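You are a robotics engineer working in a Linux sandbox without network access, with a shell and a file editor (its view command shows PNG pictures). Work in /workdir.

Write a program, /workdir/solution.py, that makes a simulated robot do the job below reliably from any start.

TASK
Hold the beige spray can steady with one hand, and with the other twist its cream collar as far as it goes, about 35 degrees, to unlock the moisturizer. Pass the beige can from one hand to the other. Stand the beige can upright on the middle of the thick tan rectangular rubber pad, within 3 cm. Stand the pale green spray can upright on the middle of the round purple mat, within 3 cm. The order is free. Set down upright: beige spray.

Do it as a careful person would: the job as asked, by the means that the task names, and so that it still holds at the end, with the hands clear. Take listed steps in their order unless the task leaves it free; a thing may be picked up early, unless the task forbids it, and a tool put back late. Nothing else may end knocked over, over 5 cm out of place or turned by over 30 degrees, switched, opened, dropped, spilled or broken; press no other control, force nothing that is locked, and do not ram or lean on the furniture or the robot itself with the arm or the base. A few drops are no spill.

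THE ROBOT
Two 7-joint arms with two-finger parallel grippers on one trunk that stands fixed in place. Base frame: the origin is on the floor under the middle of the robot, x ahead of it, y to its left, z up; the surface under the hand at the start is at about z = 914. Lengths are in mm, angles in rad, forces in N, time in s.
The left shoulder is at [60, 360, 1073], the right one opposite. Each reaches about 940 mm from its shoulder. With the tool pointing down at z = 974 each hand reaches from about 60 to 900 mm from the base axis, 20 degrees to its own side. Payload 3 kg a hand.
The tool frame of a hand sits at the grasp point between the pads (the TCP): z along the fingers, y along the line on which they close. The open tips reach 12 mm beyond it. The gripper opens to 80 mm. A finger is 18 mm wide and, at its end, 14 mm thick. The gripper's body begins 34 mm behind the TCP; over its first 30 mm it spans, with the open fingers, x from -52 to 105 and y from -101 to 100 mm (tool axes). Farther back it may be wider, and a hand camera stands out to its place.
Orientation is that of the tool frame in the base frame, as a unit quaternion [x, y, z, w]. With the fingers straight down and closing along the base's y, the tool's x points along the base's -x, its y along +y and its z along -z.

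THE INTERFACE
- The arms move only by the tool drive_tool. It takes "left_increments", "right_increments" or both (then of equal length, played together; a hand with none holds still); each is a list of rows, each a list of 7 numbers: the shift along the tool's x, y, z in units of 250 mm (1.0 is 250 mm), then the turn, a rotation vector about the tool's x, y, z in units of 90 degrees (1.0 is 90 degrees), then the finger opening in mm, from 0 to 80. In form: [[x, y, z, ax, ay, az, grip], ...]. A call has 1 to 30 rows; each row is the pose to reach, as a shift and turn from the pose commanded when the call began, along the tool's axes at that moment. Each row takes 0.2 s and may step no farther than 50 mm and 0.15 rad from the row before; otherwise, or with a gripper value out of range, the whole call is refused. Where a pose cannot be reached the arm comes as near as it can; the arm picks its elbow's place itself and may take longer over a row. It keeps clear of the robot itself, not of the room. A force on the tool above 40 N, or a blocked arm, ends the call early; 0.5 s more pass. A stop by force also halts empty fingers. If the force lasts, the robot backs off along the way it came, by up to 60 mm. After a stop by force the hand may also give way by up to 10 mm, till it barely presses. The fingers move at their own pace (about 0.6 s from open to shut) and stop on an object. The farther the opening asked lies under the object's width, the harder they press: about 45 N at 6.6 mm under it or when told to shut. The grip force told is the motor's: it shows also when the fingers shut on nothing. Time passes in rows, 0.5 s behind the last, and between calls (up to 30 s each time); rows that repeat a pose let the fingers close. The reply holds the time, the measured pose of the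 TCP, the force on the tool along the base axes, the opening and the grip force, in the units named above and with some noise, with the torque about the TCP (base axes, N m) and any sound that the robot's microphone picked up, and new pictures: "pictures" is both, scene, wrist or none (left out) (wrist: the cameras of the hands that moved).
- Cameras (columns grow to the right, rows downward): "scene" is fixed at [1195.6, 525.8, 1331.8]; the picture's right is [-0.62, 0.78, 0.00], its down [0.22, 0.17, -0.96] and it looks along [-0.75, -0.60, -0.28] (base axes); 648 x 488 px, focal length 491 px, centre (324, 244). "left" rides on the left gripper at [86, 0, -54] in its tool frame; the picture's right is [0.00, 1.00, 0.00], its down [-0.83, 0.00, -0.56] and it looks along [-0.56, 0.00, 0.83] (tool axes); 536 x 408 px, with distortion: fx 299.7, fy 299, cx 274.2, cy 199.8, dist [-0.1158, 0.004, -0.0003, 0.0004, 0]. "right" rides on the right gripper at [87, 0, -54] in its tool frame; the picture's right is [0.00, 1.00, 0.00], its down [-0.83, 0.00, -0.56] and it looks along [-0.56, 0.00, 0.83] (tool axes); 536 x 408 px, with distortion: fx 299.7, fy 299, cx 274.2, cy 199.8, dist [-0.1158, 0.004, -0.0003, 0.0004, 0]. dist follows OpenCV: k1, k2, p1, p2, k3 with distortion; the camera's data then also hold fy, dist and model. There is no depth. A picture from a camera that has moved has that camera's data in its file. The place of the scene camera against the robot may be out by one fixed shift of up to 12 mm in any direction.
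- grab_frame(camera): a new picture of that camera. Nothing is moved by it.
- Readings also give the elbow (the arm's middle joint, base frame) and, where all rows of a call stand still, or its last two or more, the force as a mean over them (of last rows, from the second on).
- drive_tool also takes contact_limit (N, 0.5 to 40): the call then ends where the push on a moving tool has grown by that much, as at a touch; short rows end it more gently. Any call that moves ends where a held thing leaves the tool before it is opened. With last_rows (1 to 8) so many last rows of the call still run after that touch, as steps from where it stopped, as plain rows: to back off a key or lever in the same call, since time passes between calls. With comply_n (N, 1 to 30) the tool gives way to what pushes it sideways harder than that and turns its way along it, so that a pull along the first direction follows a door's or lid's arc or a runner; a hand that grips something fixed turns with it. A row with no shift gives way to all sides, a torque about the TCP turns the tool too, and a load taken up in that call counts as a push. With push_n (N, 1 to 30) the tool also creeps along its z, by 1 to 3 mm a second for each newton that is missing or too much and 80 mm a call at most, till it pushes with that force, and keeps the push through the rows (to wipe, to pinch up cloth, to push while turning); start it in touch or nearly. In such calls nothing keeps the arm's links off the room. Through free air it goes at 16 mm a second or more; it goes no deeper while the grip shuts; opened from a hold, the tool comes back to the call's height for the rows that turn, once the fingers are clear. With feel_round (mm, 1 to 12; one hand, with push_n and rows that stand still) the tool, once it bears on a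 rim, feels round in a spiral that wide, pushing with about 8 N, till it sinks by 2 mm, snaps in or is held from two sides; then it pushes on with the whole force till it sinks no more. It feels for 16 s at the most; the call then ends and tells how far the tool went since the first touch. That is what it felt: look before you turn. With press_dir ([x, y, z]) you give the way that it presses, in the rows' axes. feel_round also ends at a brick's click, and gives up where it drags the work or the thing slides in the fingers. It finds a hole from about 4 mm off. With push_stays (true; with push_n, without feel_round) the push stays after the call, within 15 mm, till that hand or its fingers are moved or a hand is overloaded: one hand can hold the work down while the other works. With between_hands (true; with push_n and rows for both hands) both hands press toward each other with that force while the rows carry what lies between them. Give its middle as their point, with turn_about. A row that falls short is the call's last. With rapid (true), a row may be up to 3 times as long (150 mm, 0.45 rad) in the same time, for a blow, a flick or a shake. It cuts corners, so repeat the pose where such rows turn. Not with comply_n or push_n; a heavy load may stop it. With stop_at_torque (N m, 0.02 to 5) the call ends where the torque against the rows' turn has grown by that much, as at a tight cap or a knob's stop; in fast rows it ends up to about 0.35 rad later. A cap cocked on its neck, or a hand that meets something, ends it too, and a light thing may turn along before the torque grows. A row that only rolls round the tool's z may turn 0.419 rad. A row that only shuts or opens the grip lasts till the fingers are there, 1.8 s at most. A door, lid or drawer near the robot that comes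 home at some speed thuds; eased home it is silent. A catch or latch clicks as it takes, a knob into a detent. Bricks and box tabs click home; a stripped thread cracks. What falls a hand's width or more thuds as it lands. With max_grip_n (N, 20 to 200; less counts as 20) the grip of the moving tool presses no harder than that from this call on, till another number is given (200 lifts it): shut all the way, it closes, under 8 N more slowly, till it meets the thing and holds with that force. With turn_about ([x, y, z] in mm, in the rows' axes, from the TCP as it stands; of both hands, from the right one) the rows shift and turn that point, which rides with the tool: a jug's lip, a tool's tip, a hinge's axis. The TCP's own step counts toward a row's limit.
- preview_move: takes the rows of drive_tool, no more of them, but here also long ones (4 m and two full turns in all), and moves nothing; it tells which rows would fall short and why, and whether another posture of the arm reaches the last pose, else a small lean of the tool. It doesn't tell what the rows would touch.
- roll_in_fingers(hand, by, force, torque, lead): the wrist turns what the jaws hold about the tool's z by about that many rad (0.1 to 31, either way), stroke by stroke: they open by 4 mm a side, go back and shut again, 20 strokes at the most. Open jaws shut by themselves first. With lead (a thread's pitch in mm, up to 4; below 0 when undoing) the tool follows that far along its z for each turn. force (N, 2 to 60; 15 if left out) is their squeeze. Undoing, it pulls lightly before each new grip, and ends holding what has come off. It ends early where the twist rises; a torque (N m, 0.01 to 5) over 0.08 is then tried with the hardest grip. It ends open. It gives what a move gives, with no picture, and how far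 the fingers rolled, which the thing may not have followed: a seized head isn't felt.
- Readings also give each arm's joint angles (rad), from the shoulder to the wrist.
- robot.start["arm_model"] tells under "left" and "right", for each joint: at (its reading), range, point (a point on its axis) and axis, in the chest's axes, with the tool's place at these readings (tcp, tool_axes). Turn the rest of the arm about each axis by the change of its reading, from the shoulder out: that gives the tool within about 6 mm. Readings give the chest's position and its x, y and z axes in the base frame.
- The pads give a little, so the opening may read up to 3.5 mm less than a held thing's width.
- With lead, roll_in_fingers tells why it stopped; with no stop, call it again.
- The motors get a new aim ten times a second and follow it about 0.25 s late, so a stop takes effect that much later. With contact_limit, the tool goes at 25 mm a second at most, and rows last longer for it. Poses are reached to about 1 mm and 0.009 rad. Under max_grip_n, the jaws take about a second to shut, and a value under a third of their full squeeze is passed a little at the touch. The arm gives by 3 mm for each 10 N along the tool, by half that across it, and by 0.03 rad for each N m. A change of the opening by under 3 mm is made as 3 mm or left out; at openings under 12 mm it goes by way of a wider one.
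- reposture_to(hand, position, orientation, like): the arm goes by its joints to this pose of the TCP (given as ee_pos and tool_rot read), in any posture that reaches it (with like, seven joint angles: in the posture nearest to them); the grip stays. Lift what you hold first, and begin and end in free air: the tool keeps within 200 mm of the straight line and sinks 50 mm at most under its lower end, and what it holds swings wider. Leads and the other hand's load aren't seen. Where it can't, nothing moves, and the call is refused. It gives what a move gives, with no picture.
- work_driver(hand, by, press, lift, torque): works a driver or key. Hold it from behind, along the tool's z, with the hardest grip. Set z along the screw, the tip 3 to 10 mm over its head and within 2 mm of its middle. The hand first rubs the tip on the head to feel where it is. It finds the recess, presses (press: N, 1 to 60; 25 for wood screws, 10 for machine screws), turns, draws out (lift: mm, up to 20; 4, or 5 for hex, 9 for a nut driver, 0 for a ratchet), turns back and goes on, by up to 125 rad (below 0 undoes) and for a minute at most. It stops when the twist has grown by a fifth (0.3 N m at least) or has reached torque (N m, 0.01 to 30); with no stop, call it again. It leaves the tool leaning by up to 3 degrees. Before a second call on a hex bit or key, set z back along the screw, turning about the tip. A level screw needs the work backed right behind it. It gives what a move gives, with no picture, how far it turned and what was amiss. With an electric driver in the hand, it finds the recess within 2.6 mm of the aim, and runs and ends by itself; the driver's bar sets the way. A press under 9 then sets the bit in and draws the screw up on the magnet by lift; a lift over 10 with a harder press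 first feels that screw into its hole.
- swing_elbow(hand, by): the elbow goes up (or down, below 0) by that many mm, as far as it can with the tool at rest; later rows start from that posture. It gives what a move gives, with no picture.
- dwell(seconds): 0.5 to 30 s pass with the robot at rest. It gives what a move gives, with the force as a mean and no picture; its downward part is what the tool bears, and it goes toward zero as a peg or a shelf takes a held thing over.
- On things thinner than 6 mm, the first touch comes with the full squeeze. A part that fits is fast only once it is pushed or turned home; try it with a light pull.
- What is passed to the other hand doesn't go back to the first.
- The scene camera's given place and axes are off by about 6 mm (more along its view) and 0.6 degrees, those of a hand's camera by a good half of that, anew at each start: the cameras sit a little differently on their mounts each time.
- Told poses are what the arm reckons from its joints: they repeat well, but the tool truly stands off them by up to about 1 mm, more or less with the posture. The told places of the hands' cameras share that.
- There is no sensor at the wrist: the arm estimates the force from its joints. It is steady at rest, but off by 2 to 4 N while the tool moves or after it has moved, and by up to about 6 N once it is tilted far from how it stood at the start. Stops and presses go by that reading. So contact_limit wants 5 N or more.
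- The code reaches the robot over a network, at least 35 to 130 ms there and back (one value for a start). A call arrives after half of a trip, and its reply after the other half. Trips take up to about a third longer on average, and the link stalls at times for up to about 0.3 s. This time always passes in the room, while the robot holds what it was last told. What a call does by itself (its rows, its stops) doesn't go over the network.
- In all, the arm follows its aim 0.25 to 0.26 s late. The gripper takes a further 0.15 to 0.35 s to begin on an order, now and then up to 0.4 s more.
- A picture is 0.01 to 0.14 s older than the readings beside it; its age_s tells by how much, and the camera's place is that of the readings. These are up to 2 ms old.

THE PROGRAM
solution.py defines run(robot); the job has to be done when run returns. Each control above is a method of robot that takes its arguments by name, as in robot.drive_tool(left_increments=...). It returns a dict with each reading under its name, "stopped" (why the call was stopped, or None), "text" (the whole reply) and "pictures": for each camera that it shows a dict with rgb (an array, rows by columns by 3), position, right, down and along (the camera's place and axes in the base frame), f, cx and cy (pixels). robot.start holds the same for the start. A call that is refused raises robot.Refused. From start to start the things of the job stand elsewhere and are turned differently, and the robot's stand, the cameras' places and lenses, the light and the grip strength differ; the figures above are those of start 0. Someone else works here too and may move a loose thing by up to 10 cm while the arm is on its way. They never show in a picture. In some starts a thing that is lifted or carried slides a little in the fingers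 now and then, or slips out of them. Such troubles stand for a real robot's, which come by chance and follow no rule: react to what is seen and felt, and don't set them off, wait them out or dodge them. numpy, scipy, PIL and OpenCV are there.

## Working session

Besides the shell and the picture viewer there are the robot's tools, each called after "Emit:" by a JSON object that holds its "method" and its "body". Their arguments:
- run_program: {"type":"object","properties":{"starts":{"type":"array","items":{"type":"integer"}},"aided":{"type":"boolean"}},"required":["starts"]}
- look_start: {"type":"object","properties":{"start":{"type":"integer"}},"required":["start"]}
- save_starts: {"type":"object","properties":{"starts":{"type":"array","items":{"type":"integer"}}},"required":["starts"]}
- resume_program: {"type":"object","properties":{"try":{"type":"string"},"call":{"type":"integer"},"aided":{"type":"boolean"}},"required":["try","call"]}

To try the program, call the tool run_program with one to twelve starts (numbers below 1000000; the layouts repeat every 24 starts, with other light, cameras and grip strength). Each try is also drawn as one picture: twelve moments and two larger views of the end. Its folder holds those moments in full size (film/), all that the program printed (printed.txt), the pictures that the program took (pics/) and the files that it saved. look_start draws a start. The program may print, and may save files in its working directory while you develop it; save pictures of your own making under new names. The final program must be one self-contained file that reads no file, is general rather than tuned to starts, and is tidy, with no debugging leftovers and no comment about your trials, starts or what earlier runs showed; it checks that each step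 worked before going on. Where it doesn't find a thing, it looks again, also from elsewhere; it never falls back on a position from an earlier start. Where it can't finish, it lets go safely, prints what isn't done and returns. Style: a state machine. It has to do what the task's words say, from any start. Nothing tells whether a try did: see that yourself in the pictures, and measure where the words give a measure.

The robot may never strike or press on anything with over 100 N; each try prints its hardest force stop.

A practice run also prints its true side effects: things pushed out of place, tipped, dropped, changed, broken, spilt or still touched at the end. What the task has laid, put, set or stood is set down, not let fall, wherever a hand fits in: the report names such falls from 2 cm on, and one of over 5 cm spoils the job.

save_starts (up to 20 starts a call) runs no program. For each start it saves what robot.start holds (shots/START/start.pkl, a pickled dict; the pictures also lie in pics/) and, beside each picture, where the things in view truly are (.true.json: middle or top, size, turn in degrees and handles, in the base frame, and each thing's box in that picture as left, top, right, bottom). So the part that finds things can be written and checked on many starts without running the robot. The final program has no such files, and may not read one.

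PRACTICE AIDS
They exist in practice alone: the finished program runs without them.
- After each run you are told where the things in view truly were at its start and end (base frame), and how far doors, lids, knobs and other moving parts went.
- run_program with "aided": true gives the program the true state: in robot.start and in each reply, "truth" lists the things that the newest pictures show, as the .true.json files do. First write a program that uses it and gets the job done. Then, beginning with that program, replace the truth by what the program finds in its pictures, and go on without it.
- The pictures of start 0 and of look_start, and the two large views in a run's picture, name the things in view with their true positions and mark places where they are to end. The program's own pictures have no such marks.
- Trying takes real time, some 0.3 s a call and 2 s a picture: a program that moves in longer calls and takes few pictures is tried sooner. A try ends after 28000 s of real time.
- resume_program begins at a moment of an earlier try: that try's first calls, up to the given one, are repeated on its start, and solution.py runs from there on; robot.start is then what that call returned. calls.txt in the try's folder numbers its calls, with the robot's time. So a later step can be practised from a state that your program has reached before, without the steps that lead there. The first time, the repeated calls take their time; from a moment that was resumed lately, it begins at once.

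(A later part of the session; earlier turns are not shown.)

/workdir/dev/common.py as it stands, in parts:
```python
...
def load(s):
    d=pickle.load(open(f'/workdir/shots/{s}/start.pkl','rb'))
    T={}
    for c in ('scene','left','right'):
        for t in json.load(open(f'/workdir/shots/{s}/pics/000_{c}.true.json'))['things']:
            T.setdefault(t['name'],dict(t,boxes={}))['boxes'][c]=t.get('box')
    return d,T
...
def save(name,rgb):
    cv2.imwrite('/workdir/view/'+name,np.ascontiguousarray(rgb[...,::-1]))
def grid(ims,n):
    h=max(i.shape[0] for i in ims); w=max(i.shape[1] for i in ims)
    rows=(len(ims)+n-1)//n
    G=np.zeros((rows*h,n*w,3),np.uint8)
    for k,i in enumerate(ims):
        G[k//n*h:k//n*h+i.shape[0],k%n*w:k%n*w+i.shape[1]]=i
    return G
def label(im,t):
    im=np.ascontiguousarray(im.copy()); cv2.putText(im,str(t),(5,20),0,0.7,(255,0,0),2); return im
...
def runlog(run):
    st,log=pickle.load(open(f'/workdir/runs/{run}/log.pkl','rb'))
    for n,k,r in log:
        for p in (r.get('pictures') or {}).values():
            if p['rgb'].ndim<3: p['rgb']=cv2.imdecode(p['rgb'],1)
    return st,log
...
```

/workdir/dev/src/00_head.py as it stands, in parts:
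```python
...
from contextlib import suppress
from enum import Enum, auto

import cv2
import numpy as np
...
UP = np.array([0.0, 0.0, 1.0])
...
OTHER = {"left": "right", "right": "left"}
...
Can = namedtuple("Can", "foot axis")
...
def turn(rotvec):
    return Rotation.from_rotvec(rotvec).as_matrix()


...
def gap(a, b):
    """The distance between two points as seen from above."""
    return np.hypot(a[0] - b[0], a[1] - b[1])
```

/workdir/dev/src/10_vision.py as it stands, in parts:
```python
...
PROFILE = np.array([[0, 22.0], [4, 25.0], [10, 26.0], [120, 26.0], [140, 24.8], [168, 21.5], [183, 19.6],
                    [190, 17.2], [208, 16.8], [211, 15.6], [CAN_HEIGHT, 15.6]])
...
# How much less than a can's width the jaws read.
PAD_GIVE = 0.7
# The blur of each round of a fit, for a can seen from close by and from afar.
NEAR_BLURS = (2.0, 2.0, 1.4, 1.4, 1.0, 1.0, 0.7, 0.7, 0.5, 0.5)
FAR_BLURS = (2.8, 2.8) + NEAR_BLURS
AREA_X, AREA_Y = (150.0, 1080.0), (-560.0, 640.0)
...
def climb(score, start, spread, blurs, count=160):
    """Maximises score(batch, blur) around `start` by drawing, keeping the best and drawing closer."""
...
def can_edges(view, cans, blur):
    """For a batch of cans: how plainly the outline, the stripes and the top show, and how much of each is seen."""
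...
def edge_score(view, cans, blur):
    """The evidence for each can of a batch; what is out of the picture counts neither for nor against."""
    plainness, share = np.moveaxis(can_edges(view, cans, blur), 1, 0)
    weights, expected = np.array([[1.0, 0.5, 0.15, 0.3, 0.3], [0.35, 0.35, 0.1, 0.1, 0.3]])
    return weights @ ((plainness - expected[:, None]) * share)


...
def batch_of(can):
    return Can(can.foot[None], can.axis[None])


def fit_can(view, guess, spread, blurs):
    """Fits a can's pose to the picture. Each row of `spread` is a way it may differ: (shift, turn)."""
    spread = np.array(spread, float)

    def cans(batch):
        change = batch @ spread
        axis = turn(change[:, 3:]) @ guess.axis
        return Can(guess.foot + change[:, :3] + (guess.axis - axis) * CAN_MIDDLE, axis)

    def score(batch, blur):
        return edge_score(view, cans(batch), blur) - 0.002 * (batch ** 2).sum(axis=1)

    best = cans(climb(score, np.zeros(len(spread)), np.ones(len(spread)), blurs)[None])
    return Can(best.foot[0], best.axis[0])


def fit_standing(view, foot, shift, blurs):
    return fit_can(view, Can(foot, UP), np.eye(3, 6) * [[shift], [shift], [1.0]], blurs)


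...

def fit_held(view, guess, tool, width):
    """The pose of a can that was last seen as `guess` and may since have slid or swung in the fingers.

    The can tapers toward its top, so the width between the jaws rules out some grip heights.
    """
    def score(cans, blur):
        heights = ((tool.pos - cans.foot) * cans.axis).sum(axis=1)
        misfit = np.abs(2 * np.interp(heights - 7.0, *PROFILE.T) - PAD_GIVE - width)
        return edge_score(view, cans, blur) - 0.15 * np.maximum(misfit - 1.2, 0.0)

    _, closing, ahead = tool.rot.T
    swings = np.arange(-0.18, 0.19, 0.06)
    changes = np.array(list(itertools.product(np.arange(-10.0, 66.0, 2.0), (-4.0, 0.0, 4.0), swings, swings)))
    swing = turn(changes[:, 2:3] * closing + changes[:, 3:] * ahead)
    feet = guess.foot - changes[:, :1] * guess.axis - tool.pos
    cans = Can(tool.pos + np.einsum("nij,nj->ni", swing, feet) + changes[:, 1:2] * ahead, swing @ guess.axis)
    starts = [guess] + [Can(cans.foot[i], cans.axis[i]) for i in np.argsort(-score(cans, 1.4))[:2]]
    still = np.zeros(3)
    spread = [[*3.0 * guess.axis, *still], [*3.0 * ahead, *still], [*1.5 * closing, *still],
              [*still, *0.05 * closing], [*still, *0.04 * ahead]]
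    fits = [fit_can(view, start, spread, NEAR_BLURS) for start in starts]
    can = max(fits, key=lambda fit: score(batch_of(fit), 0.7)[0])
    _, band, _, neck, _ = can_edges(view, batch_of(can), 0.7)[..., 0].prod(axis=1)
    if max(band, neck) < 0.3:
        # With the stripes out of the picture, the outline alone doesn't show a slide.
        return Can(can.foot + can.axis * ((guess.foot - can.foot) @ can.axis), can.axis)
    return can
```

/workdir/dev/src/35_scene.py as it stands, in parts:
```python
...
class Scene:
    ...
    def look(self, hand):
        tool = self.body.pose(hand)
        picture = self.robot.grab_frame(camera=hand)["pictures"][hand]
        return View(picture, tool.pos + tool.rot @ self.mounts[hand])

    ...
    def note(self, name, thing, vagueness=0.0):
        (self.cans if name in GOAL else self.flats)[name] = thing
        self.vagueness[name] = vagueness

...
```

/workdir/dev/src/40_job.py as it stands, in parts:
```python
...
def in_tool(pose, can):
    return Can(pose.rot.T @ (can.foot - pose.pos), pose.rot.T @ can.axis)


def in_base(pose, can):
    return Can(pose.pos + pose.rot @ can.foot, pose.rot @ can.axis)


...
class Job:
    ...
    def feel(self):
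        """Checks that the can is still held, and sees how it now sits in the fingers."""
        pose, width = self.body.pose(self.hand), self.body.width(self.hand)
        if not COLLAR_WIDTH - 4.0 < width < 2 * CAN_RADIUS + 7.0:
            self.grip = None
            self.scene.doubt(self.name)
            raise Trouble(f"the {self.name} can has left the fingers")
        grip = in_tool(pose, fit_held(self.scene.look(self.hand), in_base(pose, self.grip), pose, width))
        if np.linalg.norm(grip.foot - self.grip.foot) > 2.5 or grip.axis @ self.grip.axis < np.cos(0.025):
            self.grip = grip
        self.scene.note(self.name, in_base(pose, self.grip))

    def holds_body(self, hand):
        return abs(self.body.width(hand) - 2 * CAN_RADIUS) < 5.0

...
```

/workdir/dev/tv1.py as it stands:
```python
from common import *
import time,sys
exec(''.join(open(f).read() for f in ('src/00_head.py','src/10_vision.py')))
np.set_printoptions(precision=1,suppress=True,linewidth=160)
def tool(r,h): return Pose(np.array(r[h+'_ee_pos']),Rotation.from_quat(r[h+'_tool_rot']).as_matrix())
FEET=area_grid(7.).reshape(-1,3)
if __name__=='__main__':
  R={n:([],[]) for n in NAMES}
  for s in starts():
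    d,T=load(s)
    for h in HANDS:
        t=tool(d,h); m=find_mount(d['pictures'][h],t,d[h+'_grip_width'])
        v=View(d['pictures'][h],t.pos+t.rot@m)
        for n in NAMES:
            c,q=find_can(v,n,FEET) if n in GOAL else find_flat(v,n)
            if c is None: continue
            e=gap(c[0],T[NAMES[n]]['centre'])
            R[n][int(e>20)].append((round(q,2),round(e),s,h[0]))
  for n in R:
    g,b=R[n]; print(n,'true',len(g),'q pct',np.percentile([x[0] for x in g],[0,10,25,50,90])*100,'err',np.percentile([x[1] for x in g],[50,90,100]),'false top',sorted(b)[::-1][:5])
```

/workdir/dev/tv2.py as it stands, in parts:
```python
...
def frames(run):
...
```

```bash
cd /workdir/dev && grep -v "CARRY>CARRY\|CLOSE_IN>\|see c.* green\|see c.* mat" ../runs/011_start432/trace.txt | cut -c1-140 | sed 's/ mat \[[^]]*\]//; s/ green \[.*//' | tail -32; echo; grep -v "see c\|CLOSE_IN>CL" ../runs/011_start430/trace.txt | cut -c1-75 | sed -n '19,32p'
```

```text
CARRY>AIM c34 t41 green/left w51.2,80.1 h100.4 tilt0.2 z43
AIM>SET_DOWN c35 t41 green/left w51.2,80.1 h100.4 tilt0.2 z43 pad [360. -65.] beige [ 413. -272.]
   [call 37] 47.0 None stopped in row 24 (left hand): the force on the tool changed by as muc
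SET_DOWN>RELEASE c36 t47 green/left w51.2,80.1 h100.4 tilt0.1 z9
RELEASE>CHOOSE c39 t52 green/left w80.1,80.1 pad [360. -65.] beige [ 413. -272.]
CHOOSE>APPROACH c43 t52 beige/right w80.1,80.1
     see c44 pad 0.89 [360. -65. 926.]
     see c44 beige 0.72 [ 413. -275.  914.]
APPROACH>CLOSE_IN c43 t66 beige/right w80.1,80.1 pad [360. -65.] beige [ 413. -272.]
GRASP>CARRY c53 t72 beige/right w80.1,51.2 h112.5 tilt0.0 z0
CARRY>TAKE_COLLAR c74 t91 beige/right w80.1,51.2 h111.0 tilt0.5 z44
TAKE_COLLAR>TWIST c75 t99 beige/right w32.5,51.2 h111.0 tilt0.5 z43
   [call 83] 107.1 click stopped in row 12 (left hand): the torque grew by the amount asked; th
TWIST>CARRY c80 t110 beige/right w80.1,51.2 h111.0 tilt0.5 z43 twisted 36.5 True
CARRY>TAKE_OVER c90 t114 beige/right w80.1,51.2 h112.3 tilt0.1 z43
TAKE_OVER>HAND_OVER c91 t126 beige/right w51.2,51.2 h112.3 tilt0.1 z42
HAND_OVER>CARRY c96 t135 beige/left w51.2,80.1 h72.6 tilt0.1 z42
CARRY>AIM c103 t139 beige/left w51.0,80.1 h72.4 tilt0.4 z43
     see c104 pad 0.71 [360. -62. 926.]
AIM>SET_DOWN c104 t139 beige/left w51.0,80.1 h72.4 tilt0.4 z43 pad [360. -65.] beige [360. -65.]
   [call 106] 144.2 None stopped in row 17 (left hand): the force on the tool changed by as muc
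SET_DOWN>RELEASE c105 t144 beige/left w51.2,80.1 h72.6 tilt1.6 z15
     see c111 pad 0.82 [360. -65. 926.]
RELEASE>CHOOSE c108 t149 beige/left w80.1,80.1 pad [360. -65.] beige [375. -58.]
CHOOSE>SURVEY c112 t149 beige/left w80.1,80.1
     see c113 pad 0.41 [363. -65. 926.]
     see c113 beige 0.44 [376. -58. 925.]
     see c114 pad 0.80 [360. -62. 926.]
     see c114 beige 0.48 [375. -57. 927.]
SURVEY>CHOOSE c112 t154 beige/left w80.1,80.1 pad [360. -65.] beige [375. -58.]
CHOOSE>END c115 t154 beige/left w80.1,80.1
Done: beige can 17 mm from the middle of the pad, green can 3 mm from the middle of the mat

APPROACH>CLOSE_IN c37 t56 beige/right w80.0,80.0 pad [576.  22.] mat [843. 
CLOSE_IN>GRASP c46 t61 beige/right w80.0,80.0 pad [576.  22.] mat [843. 193
GRASP>CARRY c47 t63 beige/right w80.0,51.2 h112.5 tilt0.0 z0
CARRY>CARRY c48 t66 beige/right w80.0,46.7 h112.5 tilt0.0 z0
Note slid to 155 beige right c50
CARRY>AIM c50 t66 beige/right w80.0,46.7 h155.3 tilt1.7 z0
AIM>SET_DOWN c51 t66 beige/right w80.0,46.7 h155.3 tilt1.7 z0 pad [576.  22
   [call 53] 68.6 None stopped in row 3 (right hand): the force on the tool
SET_DOWN>RELEASE c52 t69 beige/right w80.0,46.7 h155.3 tilt1.6 z0
RELEASE>CHOOSE c55 t74 beige/right w80.0,79.7 pad [576.  22.] mat [843. 193
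CHOOSE>APPROACH c59 t74 beige/right w80.0,79.7
APPROACH>CLOSE_IN c59 t76 beige/right w80.0,79.7 pad [576.  22.] mat [843. 
CLOSE_IN>GRASP c67 t81 beige/right w80.0,79.7 pad [576.  22.] mat [843. 193
GRASP>CARRY c68 t84 beige/right w80.0,51.2 h112.3 tilt0.0 z0
```

```bash
cd /workdir/dev && python - <<'E'
from tv2 import *
st,log=runlog('011_start432'); ims=[]
for i in range(102,112):
    n,k,r=log[i]
    if 'left_ee_pos' in r: print(i+1,r['t'],np.array(r['left_ee_pos']),np.array(r['left_ft_force']),np.array(r['left_ft_torque']),r['left_grip_width'],len(k.get('left_increments') or []),(r['stopped'] or '')[:30],r.get('heard'))
    else:
        print(i+1,n,k); p=list(r['pictures'].values())[0]; ims.append(label(cv2.resize(p['rgb'],None,fx=.7,fy=.7),i+1))
save('sheet.png',grid(ims,5))
E
grep -h "SET_DOWN>RELEASE\|RELEASE>" ../runs/01*/trace.txt ../runs/008*/trace.txt | grep "beige/left" | sed 's/.* h\([0-9.]*\) tilt\([0-9.]*\) z\([0-9]*\).*/h\1 t\2 z\3/; s/.*pad \(\[[^]]*\]\).*beige \(\[[^]]*\]\).*/\1 \2/' | paste - - | awk '{printf "%s | ", $0} NR%3==0{print ""}'
```

```text
103 grab_frame {'camera': 'left'}
104 grab_frame {'camera': 'right'}
105 grab_frame {'camera': 'left'}
106 144.2 [ 368.3  -59.7 1000.9] [-1.8  4.2  0.8] [-0.2 -0.1  0.1] 51.2 30 stopped in row 17 (left hand): None
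107 grab_frame {'camera': 'left'}
108 145.7 [ 368.3  -59.6 1001. ] [-0.5  2.  -0.2] [-0.1 -0.2 -0.1] 80.1 1  None
109 148.1 [ 417.3   48.2 1019.1] [-0.8  2.2 -1.2] [-0.2 -0.3 -0. ] 80.1 9  None
110 149.2 [ 417.5   47.6 1046.5] [-1.   3.3 -1.6] [-0.2 -0.3  0.1] 80.1 3  None
111 grab_frame {'camera': 'left'}
112 154.2 [ 440.9  277.1 1373. ] [-0.2  0.   0.3] [-0.1  0.  -0.1] 80.1 20  None
h74.4 t0.7 z10	[501. 100.] [502.  99.] | h71.8 t1.4 z13	[360. -65.] [359. -68.] | h72.5 t0.2 z12	[423. -83.] [424. -81.] | 
h71.1 t1.4 z14	[438.  10.] [442.   5.] | h72.9 t0.2 z12	[486.  10.] [488.  12.] | h72.3 t0.8 z13	[525. -56.] [523. -54.] | 
h72.3 t0.9 z13	[525.   7.] [526.   5.] | h72.9 t1.7 z12	[390. -68.] [391. -68.] | h71.9 t0.1 z13	[402. -11.] [402. -15.] | 
h71.2 t1.5 z18	[381. -26.] [377. -27.] | h70.6 t1.6 z17	[414. -77.] [412. -57.] | h109.6 t0.2 z15	[414. -77.] [414. -74.] | 
h72.0 t0.7 z12	[336. -95.] [ 335. -100.] | h72.8 t0.2 z12	[495.  46.] [493.  48.] | h71.9 t0.4 z12	[504. 103.] [507.  99.] | 
h72.5 t0.9 z12	[576.  25.] [576.  21.] | h73.5 t0.3 z13	[348. -65.] [348. -64.] | h72.6 t1.6 z15	[360. -65.] [375. -58.] | 
h74.6 t0.3 z11	[423. -83.] [422. -83.] | h71.5 t0.2 z13	[438.  13.] [439.  11.] | h73.1 t0.2 z11	[486.  10.] [480.  11.] | 
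h70.8 t0.1 z13	[522. -59.] [520. -62.] | h73.8 t0.4 z11	[528.   1.] [519.   5.] | h71.9 t0.4 z12	[390. -71.] [384. -70.] | 
h72.6 t2.6 z13	[546. 151.] [545. 154.] | h71.6 t1.1 z12	[477.  70.] [482.  67.] | h71.6 t0.3 z12	[501. -53.] [499. -54.] | 
h77.1 t1.5 z9	[528. 145.] [520. 138.] | h71.9 t0.6 z11	[549.  49.] [547.  51.] | h73.0 t0.6 z12	[594. 187.] [589. 185.] | 
h70.3 t0.2 z14	[390.  -5.] [388.  -3.] | h71.6 t1.3 z12	[441.  13.] [442.  14.] | h72.8 t1.8 z12	[ 390. -110.] [ 389. -107.] | 
```

View /workdir/view/sheet.png

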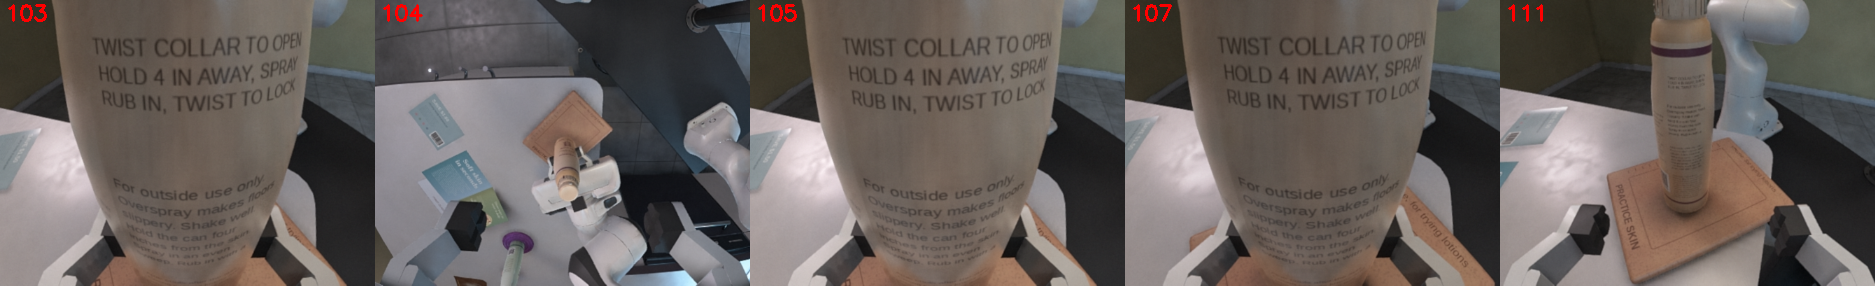

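```bash
cd /workdir/dev && python - <<'E'
from tv2 import *
np.set_printoptions(precision=2,suppress=True,linewidth=200)
for run in sorted(os.listdir('../runs')):
    if not run.startswith(('011','008')): continue
    st,log=pickle.load(open(f'/workdir/runs/{run}/log.pkl','rb')); last=st
    for i,(n,k,r) in enumerate(log):
        if 'left_ee_pos' not in r: continue
        if 'contact_limit' in k:
            h='left' if 'left_increments' in k else 'right'; a,b=tool(last,h),tool(r,h); d=b.pos-a.pos
            dr=np.degrees(Rotation.from_matrix(b.rot@a.rot.T).as_rotvec())
            if np.hypot(*d[:2])>2 or run.endswith('432'): print(run,i+1,h,k['contact_limit'],'d',d,'rot',dr,'F',np.array(r[h+'_ft_force']),'F0',np.array(last[h+'_ft_force']),'dt %.1f'%(r['t']-last['t']))
            if run.endswith(('432','426')) and np.hypot(*d[:2])>4: print(r['stopped'],last[h+'_joint angles'],r[h+'_joint angles'])
        last=r
E
```

```text
011_start432 37 left 6.0 d [  0.4   0.3 -33.9] rot [-0.05 -0.06  0.05] F [ 0.4  1.5 -1.2] F0 [-1.2  0.8 -2.2] dt 6.4
011_start432 106 left 6.0 d [  0.6   0.1 -28.4] rot [-0.04  0.06  0.04] F [-1.8  4.2  0.8] F0 [ 0.7  1.5 -1.2] dt 5.4
```

```bash
cd /workdir/dev && python - <<'E'
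from tv2 import *
np.set_printoptions(precision=1,suppress=True,linewidth=200)
for run,lo,hi in (('011_start432',88,106),('011_start426',108,130)):
    st,log=pickle.load(open(f'/workdir/runs/{run}/log.pkl','rb'))
    for i,(n,k,r) in list(enumerate(log))[lo:hi]:
        if 'left_ee_pos' in r: print(i+1,'L' if 'left_increments' in k else 'R',np.array(r['left_ee_pos']),np.degrees(np.arcsin(tool(r,'left').rot[2,1:])),r['left_grip_width'],np.array(r['right_ee_pos']),r['right_grip_width'],np.array(r['left_ft_force']))
E
grep "beige/" ../runs/011_start426/trace.txt | cut -c1-70 | sed -n '/TAKE_OVER>/,/RELEASE>/p' | head -8;  grep "beige/" ../runs/011_start432/trace.txt | cut -c1-70 | sed -n '/TAKE_OVER>/,/RELEASE>/p' | head -8
```

```text
89 R [ 360.4  -64.8 1231.7] [ -0.1 -89.9] 80.1 [ 360.1  -67.8 1069.2] 51.2 [-2.3  2.3 -0.4]
91 L [ 382.4   65.9 1038.7] [ 0.  -4.1] 80.1 [ 360.3  -67.7 1068.7] 51.2 [-1.4  0.9 -0.3]
93 L [ 359.8  -62.5 1028.9] [ 0.1 -4.2] 80.1 [ 360.3  -67.7 1068.7] 51.2 [-2.1  1.2 -2.9]
94 L [ 360.2  -62.7 1029. ] [-0.  -4.2] 51.2 [ 360.2  -67.6 1068.7] 51.2 [-1.9  0.9 -1.9]
96 R [ 360.1  -62.6 1028.5] [-0.  -4.2] 51.2 [ 360.2  -67.6 1068.7] 80.1 [-2.2  0.3 -0.8]
97 R [ 360.1  -62.6 1028.6] [-0.  -4.2] 51.2 [ 383.  -192.5 1077.2] 80.1 [-1.8  0.8 -0.8]
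98 R [ 360.   -62.8 1028.6] [-0.  -4.2] 51.2 [ 259.7 -165.  1375. ] 80.1 [-2.9  1.9 -1.1]
100 L [ 363.8  -61.5 1029.2] [-1.9 -6.3] 51.0 [ 260.  -164.8 1374.9] 80.1 [-2.5  0.1 -1.3]
102 L [ 367.7  -59.8 1029.3] [-4.  -8.6] 51.0 [ 260.  -164.8 1374.9] 80.1 [ 0.7  1.5 -1.2]
106 L [ 368.3  -59.7 1000.9] [-4.  -8.5] 51.2 [ 259.9 -164.7 1374.9] 80.1 [-1.8  4.2  0.8]
110 R [ 409.9  -87.2 1028. ] [ 0.  -3.9] 51.8 [ 411.   -82.9 1067.6] 79.9 [-0.3 -3.6  4.4]
111 R [ 409.8  -87.3 1028.1] [ 0.1 -4. ] 51.8 [ 433.3 -207.3 1087.3] 79.9 [-0.6 -2.9  4. ]
112 R [ 409.9  -87.2 1028. ] [-0.  -3.9] 51.8 [ 277.7 -183.4 1374.6] 79.9 [-0.3 -3.4  3.8]
114 L [ 416.7  -75.6 1030. ] [ -2.3 -11.5] 51.8 [ 277.7 -183.5 1374.5] 79.9 [ 0.1 -1.8  4.2]
116 L [ 416.   -76.4 1028.8] [  1.5 -16.2] 51.8 [ 277.8 -183.5 1374.5] 79.9 [ 1.7 -1.4  3.9]
118 L [ 415.7  -78.  1027.6] [  4.6 -21.1] 51.8 [ 277.8 -183.5 1374.5] 79.9 [ 0.5 -1.8  3.9]
122 L [ 415.4  -77.2 1001.3] [  4.6 -21. ] 51.8 [ 277.7 -183.5 1374.5] 79.9 [ 0.2 -3.   2.3]
124 L [ 415.4  -77.2 1001.2] [  5.  -20.7] 79.9 [ 277.7 -183.5 1374.5] 79.9 [ 0.  -2.2  2.5]
125 L [ 430.2   40.1 1046.1] [  5.  -20.7] 79.9 [ 277.7 -183.5 1374.5] 79.9 [ 0.5 -3.7  2.9]
126 L [ 430.7   39.5 1046.8] [-0. -4.] 79.9 [ 277.6 -183.5 1374.5] 79.9 [ 0.8 -3.3  3.9]
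129 L [ 467.    95.9 1050.2] [-0.1 -4.3] 79.9 [ 277.9 -183.4 1374.5] 79.9 [ 0.2 -3.2  3.8]
TAKE_OVER>HAND_OVER c105 t141 beige/right w51.8,51.5 h112.5 tilt4.1 z4
HAND_OVER>CARRY c110 t151 beige/left w51.8,79.9 h73.1 tilt4.1 z41
CARRY>CARRY c113 t153 beige/left w51.8,79.9 h72.6 tilt7.9 z42
CARRY>CARRY c115 t154 beige/left w51.8,79.9 h70.6 tilt12.5 z46
CARRY>CARRY c117 t156 beige/left w51.8,79.9 h70.6 tilt6.5 z44
CARRY>AIM c119 t156 beige/left w51.8,79.9 h70.6 tilt0.6 z43
AIM>SET_DOWN c120 t156 beige/left w51.8,79.9 h70.6 tilt0.6 z43 pad [41
SET_DOWN>RELEASE c121 t161 beige/left w51.8,79.9 h70.6 tilt1.6 z17
TAKE_OVER>HAND_OVER c91 t126 beige/right w51.2,51.2 h112.3 tilt0.1 z42
HAND_OVER>CARRY c96 t135 beige/left w51.2,80.1 h72.6 tilt0.1 z42
CARRY>CARRY c99 t137 beige/left w51.0,80.1 h72.4 tilt6.0 z44
CARRY>CARRY c101 t139 beige/left w51.0,80.1 h72.4 tilt3.3 z43
CARRY>AIM c103 t139 beige/left w51.0,80.1 h72.4 tilt0.4 z43
AIM>SET_DOWN c104 t139 beige/left w51.0,80.1 h72.4 tilt0.4 z43 pad [36
SET_DOWN>RELEASE c105 t144 beige/left w51.2,80.1 h72.6 tilt1.6 z15
RELEASE>CHOOSE c108 t149 beige/left w80.1,80.1 pad [360. -65.] mat [78
```

```bash
cd /workdir/dev && python - <<'E'
from tv2 import *
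ims=[]
for run,ks in (('011_start426',(104,107,109,113,115,117,119,120,123,127)),('011_start432',(92,95,99,101,103))):
    st,log=runlog(run)
    for k in ks:
        r=log[k-1][2]
        for h,p in (r.get('pictures') or {}).items(): ims.append(label(cv2.resize(p['rgb'],None,fx=.7,fy=.7),f'{run[-3:]} {k} {h}'))
save('sheet.png',grid(ims,5))
E
```

```text
(no output)
```

View /workdir/view/sheet.png

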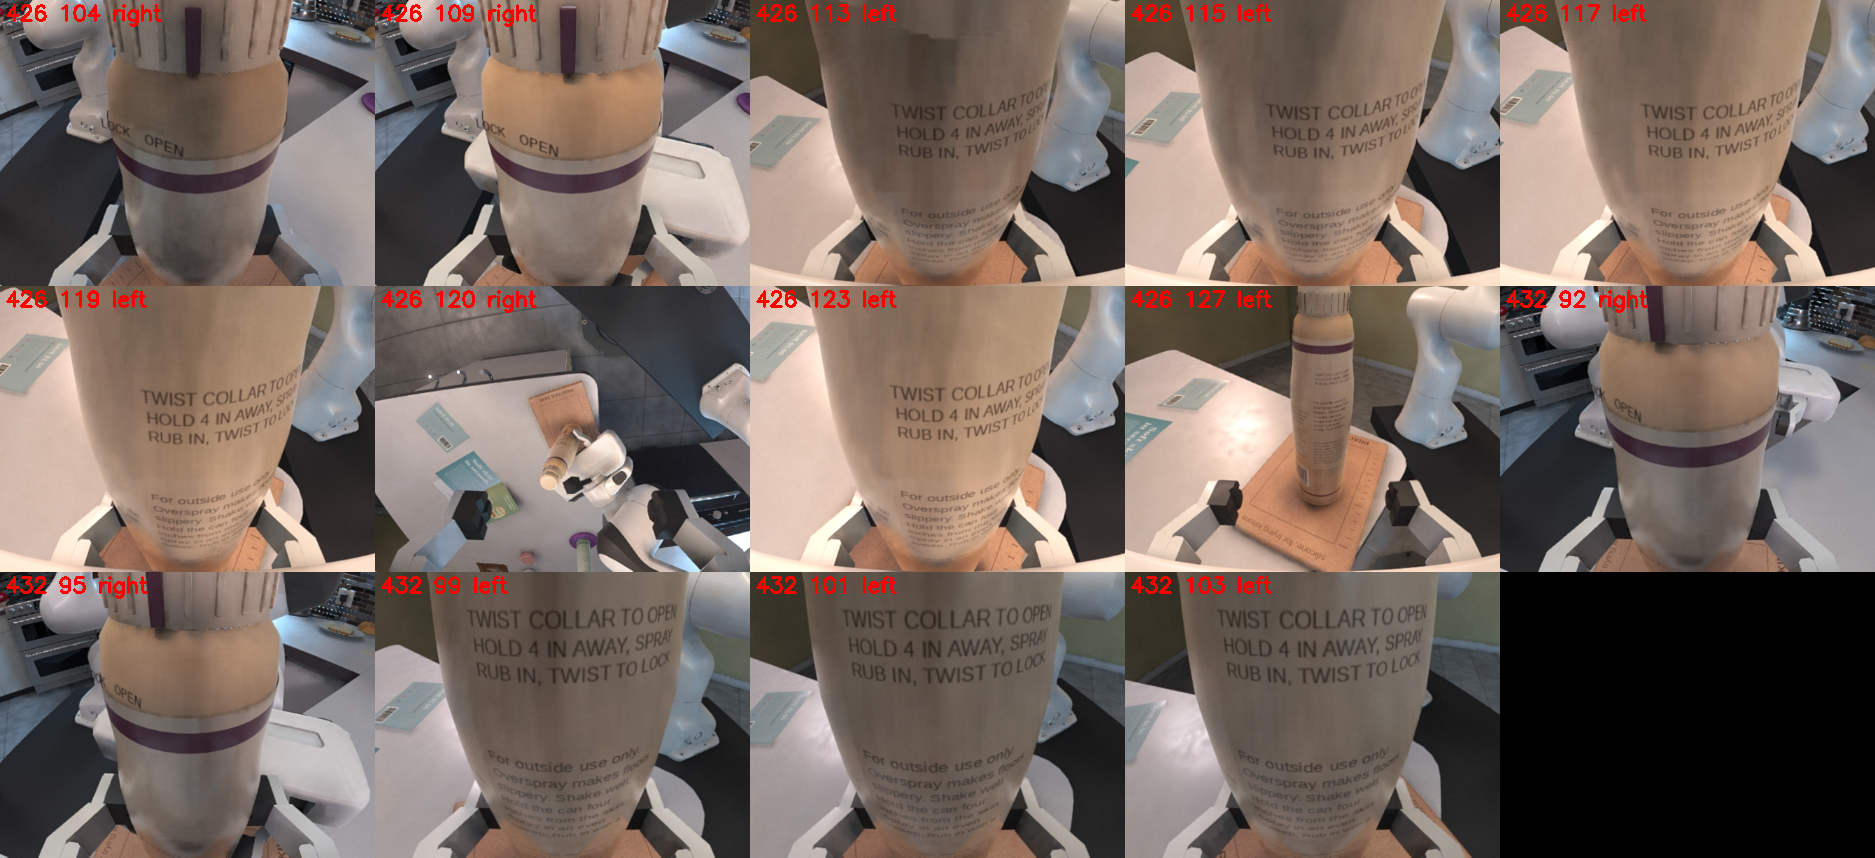

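```bash
cd /workdir/dev && export OMP_NUM_THREADS=1 && python - <<'E'
p='src/10_vision.py'; s=open(p).read()
a=s.index('def fit_held(')
s=s[:a]+'''def fit_held(view, guess, tool, width):
    """The pose of a can that was last seen as `guess` and may since have slid or swung in the fingers.

    The can tapers toward its top, so the width between the jaws rules out some grip heights. Its outline
    alone is easily mistaken, so a change is believed only if a stripe shows it too and it fits clearly better.
    """
    def score(cans, blur):
        heights = ((tool.pos - cans.foot) * cans.axis).sum(axis=1)
        misfit = np.abs(2 * np.interp(heights - 7.0, *PROFILE.T) - PAD_GIVE - width)
        swing = np.linalg.norm(cans.axis - guess.axis, axis=1)
        return edge_score(view, cans, blur) - 0.15 * np.maximum(misfit - 1.2, 0.0) - SWING_COST * swing

    _, closing, ahead = tool.rot.T
    swings = np.arange(-0.18, 0.19, 0.06)
    changes = np.array(list(itertools.product(np.arange(-10.0, 66.0, 2.0), (-4.0, 0.0, 4.0), swings, swings)))
    swing = turn(changes[:, 2:3] * closing + changes[:, 3:] * ahead)
    feet = guess.foot - changes[:, :1] * guess.axis - tool.pos
    cans = Can(tool.pos + np.einsum("nij,nj->ni", swing, feet) + changes[:, 1:2] * ahead, swing @ guess.axis)
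    starts = [guess] + [Can(cans.foot[i], cans.axis[i]) for i in np.argsort(-score(cans, 1.4))[:2]]
    still = np.zeros(3)
    spread = [[*3.0 * guess.axis, *still], [*3.0 * ahead, *still], [*1.5 * closing, *still],
              [*still, *0.05 * closing], [*still, *0.04 * ahead]]
    fits = [fit_can(view, start, spread, NEAR_BLURS, lambda cans, blur: score(cans, blur)) for start in starts]
    can = max(fits, key=lambda fit: score(batch_of(fit), 0.7)[0])
    _, band, _, neck, _ = can_edges(view, batch_of(can), 0.7)[..., 0].prod(axis=1)
    gain = score(batch_of(can), 0.7)[0] - score(batch_of(guess), 0.7)[0]
    return can if max(band, neck) > 0.42 and gain > MIN_GAIN else guess


'''
s=s.replace("lambda cans, blur: score(cans, blur))","score)")
s=s.replace('''def fit_can(view, guess, spread, blurs):
    """Fits a can's pose to the picture. Each row of `spread` is a way it may differ: (shift, turn)."""''','''def fit_can(score, guess, spread, blurs):
    """Fits a can's pose by score(cans, blur). Each row of `spread` is a way it may differ: (shift, turn)."""''')
s=s.replace('''    def score(batch, blur):
        return edge_score(view, cans(batch), blur) - 0.002 * (batch ** 2).sum(axis=1)

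    best = cans(climb(score, np.zeros''','''    def merit(batch, blur):
        return score(cans(batch), blur) - 0.002 * (batch ** 2).sum(axis=1)

    best = cans(climb(merit, np.zeros''')
s=s.replace("return fit_can(view, Can(foot, UP),","return fit_can(partial(edge_score, view), Can(foot, UP),")
s=s.replace("fit_can(view, start, spread, NEAR_BLURS, score)","fit_can(score, start, spread, NEAR_BLURS)")
s=s.replace("PAD_GIVE = 0.7\n","PAD_GIVE = 0.7\n# What a held can's fit loses for each rad of swing, and what it must gain over the last pose to replace it.\nSWING_COST, MIN_GAIN = 0.8, 0.05\n")
open(p,'w').write(s)
p='src/00_head.py'; s=open(p).read(); s=s.replace("from enum import Enum, auto\n","from enum import Enum, auto\nfrom functools import partial\n"); open(p,'w').write(s)
p='src/40_job.py'; s=open(p).read()
old=s[s.index("        grip = in_tool(pose, fit_held("):s.index("    def holds_body")]
s=s.replace(old,'''        self.scene.note(self.name, fit_held(self.scene.look(self.hand), in_base(pose, self.grip), pose, width))
        self.grip = in_tool(pose, self.can)

''')
open(p,'w').write(s)
E
cat > tv14.py <<'E'
import tv1,multiprocessing as mp
from tv2 import *
def tl(p,c): return Can(p.rot.T@(c.foot-p.pos),p.rot.T@c.axis)
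def bs(p,c): return Can(p.pos+p.rot@c.foot,p.rot@c.axis)
def one(run):
    G={};E={};prev={};out=[]
    for i,h,t,v,r,last in frames(run):
        w=last[h+'_grip_width']; side=abs(t.rot[2,2])<.5
        for k in list(G):
            if last[k+'_grip_width']>60 and k==h: G.pop(k)
        if side and 40<w<56:
            if h not in G:
                o=OTHER[h]
                if o in G and gap(lastpose[o].pos,t.pos)<20 and t.pos[2]<lastpose[o].pos[2]-20: G[h]=tl(t,bs(lastpose[o],G.pop(o)))
                else:
                    pt,pv=prev[h]; z=min((914,923,926),key=lambda z:min(abs(t.pos[2]-z-g) for g in (100,112)))
                    G[h]=tl(t,fit_standing(pv,np.r_[(t.pos+2.5*t.rot[:,2])[:2],z],2.,NEAR_BLURS)._replace(axis=UP))
                E[h]=[G[h],[]]; out.append((run,h,i,E[h]))
            g=G[h]=tl(t,fit_held(v,bs(t,G[h]),t,w)); g0=E[h][0]
            e=(round(-g.foot@g.axis),round(float(np.degrees(np.arccos(min(1,g.axis@g0.axis)))),1))
            if not E[h][1] or E[h][1][-1][1:]!=e: E[h][1].append((i,)+e)
            lastpose={**locals().get('lastpose',{}),h:t}
        prev[h]=(t,v)
    return [(a,b,c,d[1]) for a,b,c,d in out]
if __name__=='__main__':
    R=[r for r in sorted(os.listdir('../runs')) if r.startswith(tuple(sys.argv[1:]))]
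    O=sum(mp.Pool(2).map(one,R),[]); m=[max(x[2] for x in o[3]) for o in O]
    print(len(O),'max swing pct',np.percentile(m,[50,75,90,97,100]))
    for o,mm in zip(O,m):
        hs=[x[1] for x in o[3]]
        if mm>2.2 or max(hs)-min(hs)>4: print(o[0][2:],o[1][0],' '.join('%d:%d/%.1f'%x for x in o[3][:9]))
E
time python tv14.py 011 008
```

```text
80 max swing pct [0.1 0.6 1.1 1.7 2. ]
8_start225 l 14:101/0.0 18:144/0.6
8_start225 l 37:101/0.0 41:107/0.1
8_start226 l 14:100/0.0 18:100/0.2 24:105/1.1 28:110/0.3
1_start427 l 16:100/0.0 30:106/0.1
1_start430 r 48:112/0.0 50:155/1.5
1_start431 r 58:111/0.0 60:131/0.6
1_start431 r 79:113/0.2 81:146/0.5
1_start433 l 14:101/0.0 16:114/0.1 24:158/1.6
1_start433 r 83:112/1.1 85:127/1.0
1_start434 l 16:100/0.0 18:120/0.2 38:121/0.6
1_start435 l 14:100/0.0 18:139/0.9
1_start435 l 37:100/0.0 39:105/0.0 43:107/0.3 49:110/0.5
real	4m12.719s
user	8m8.008s
sys	0m4.850s
```

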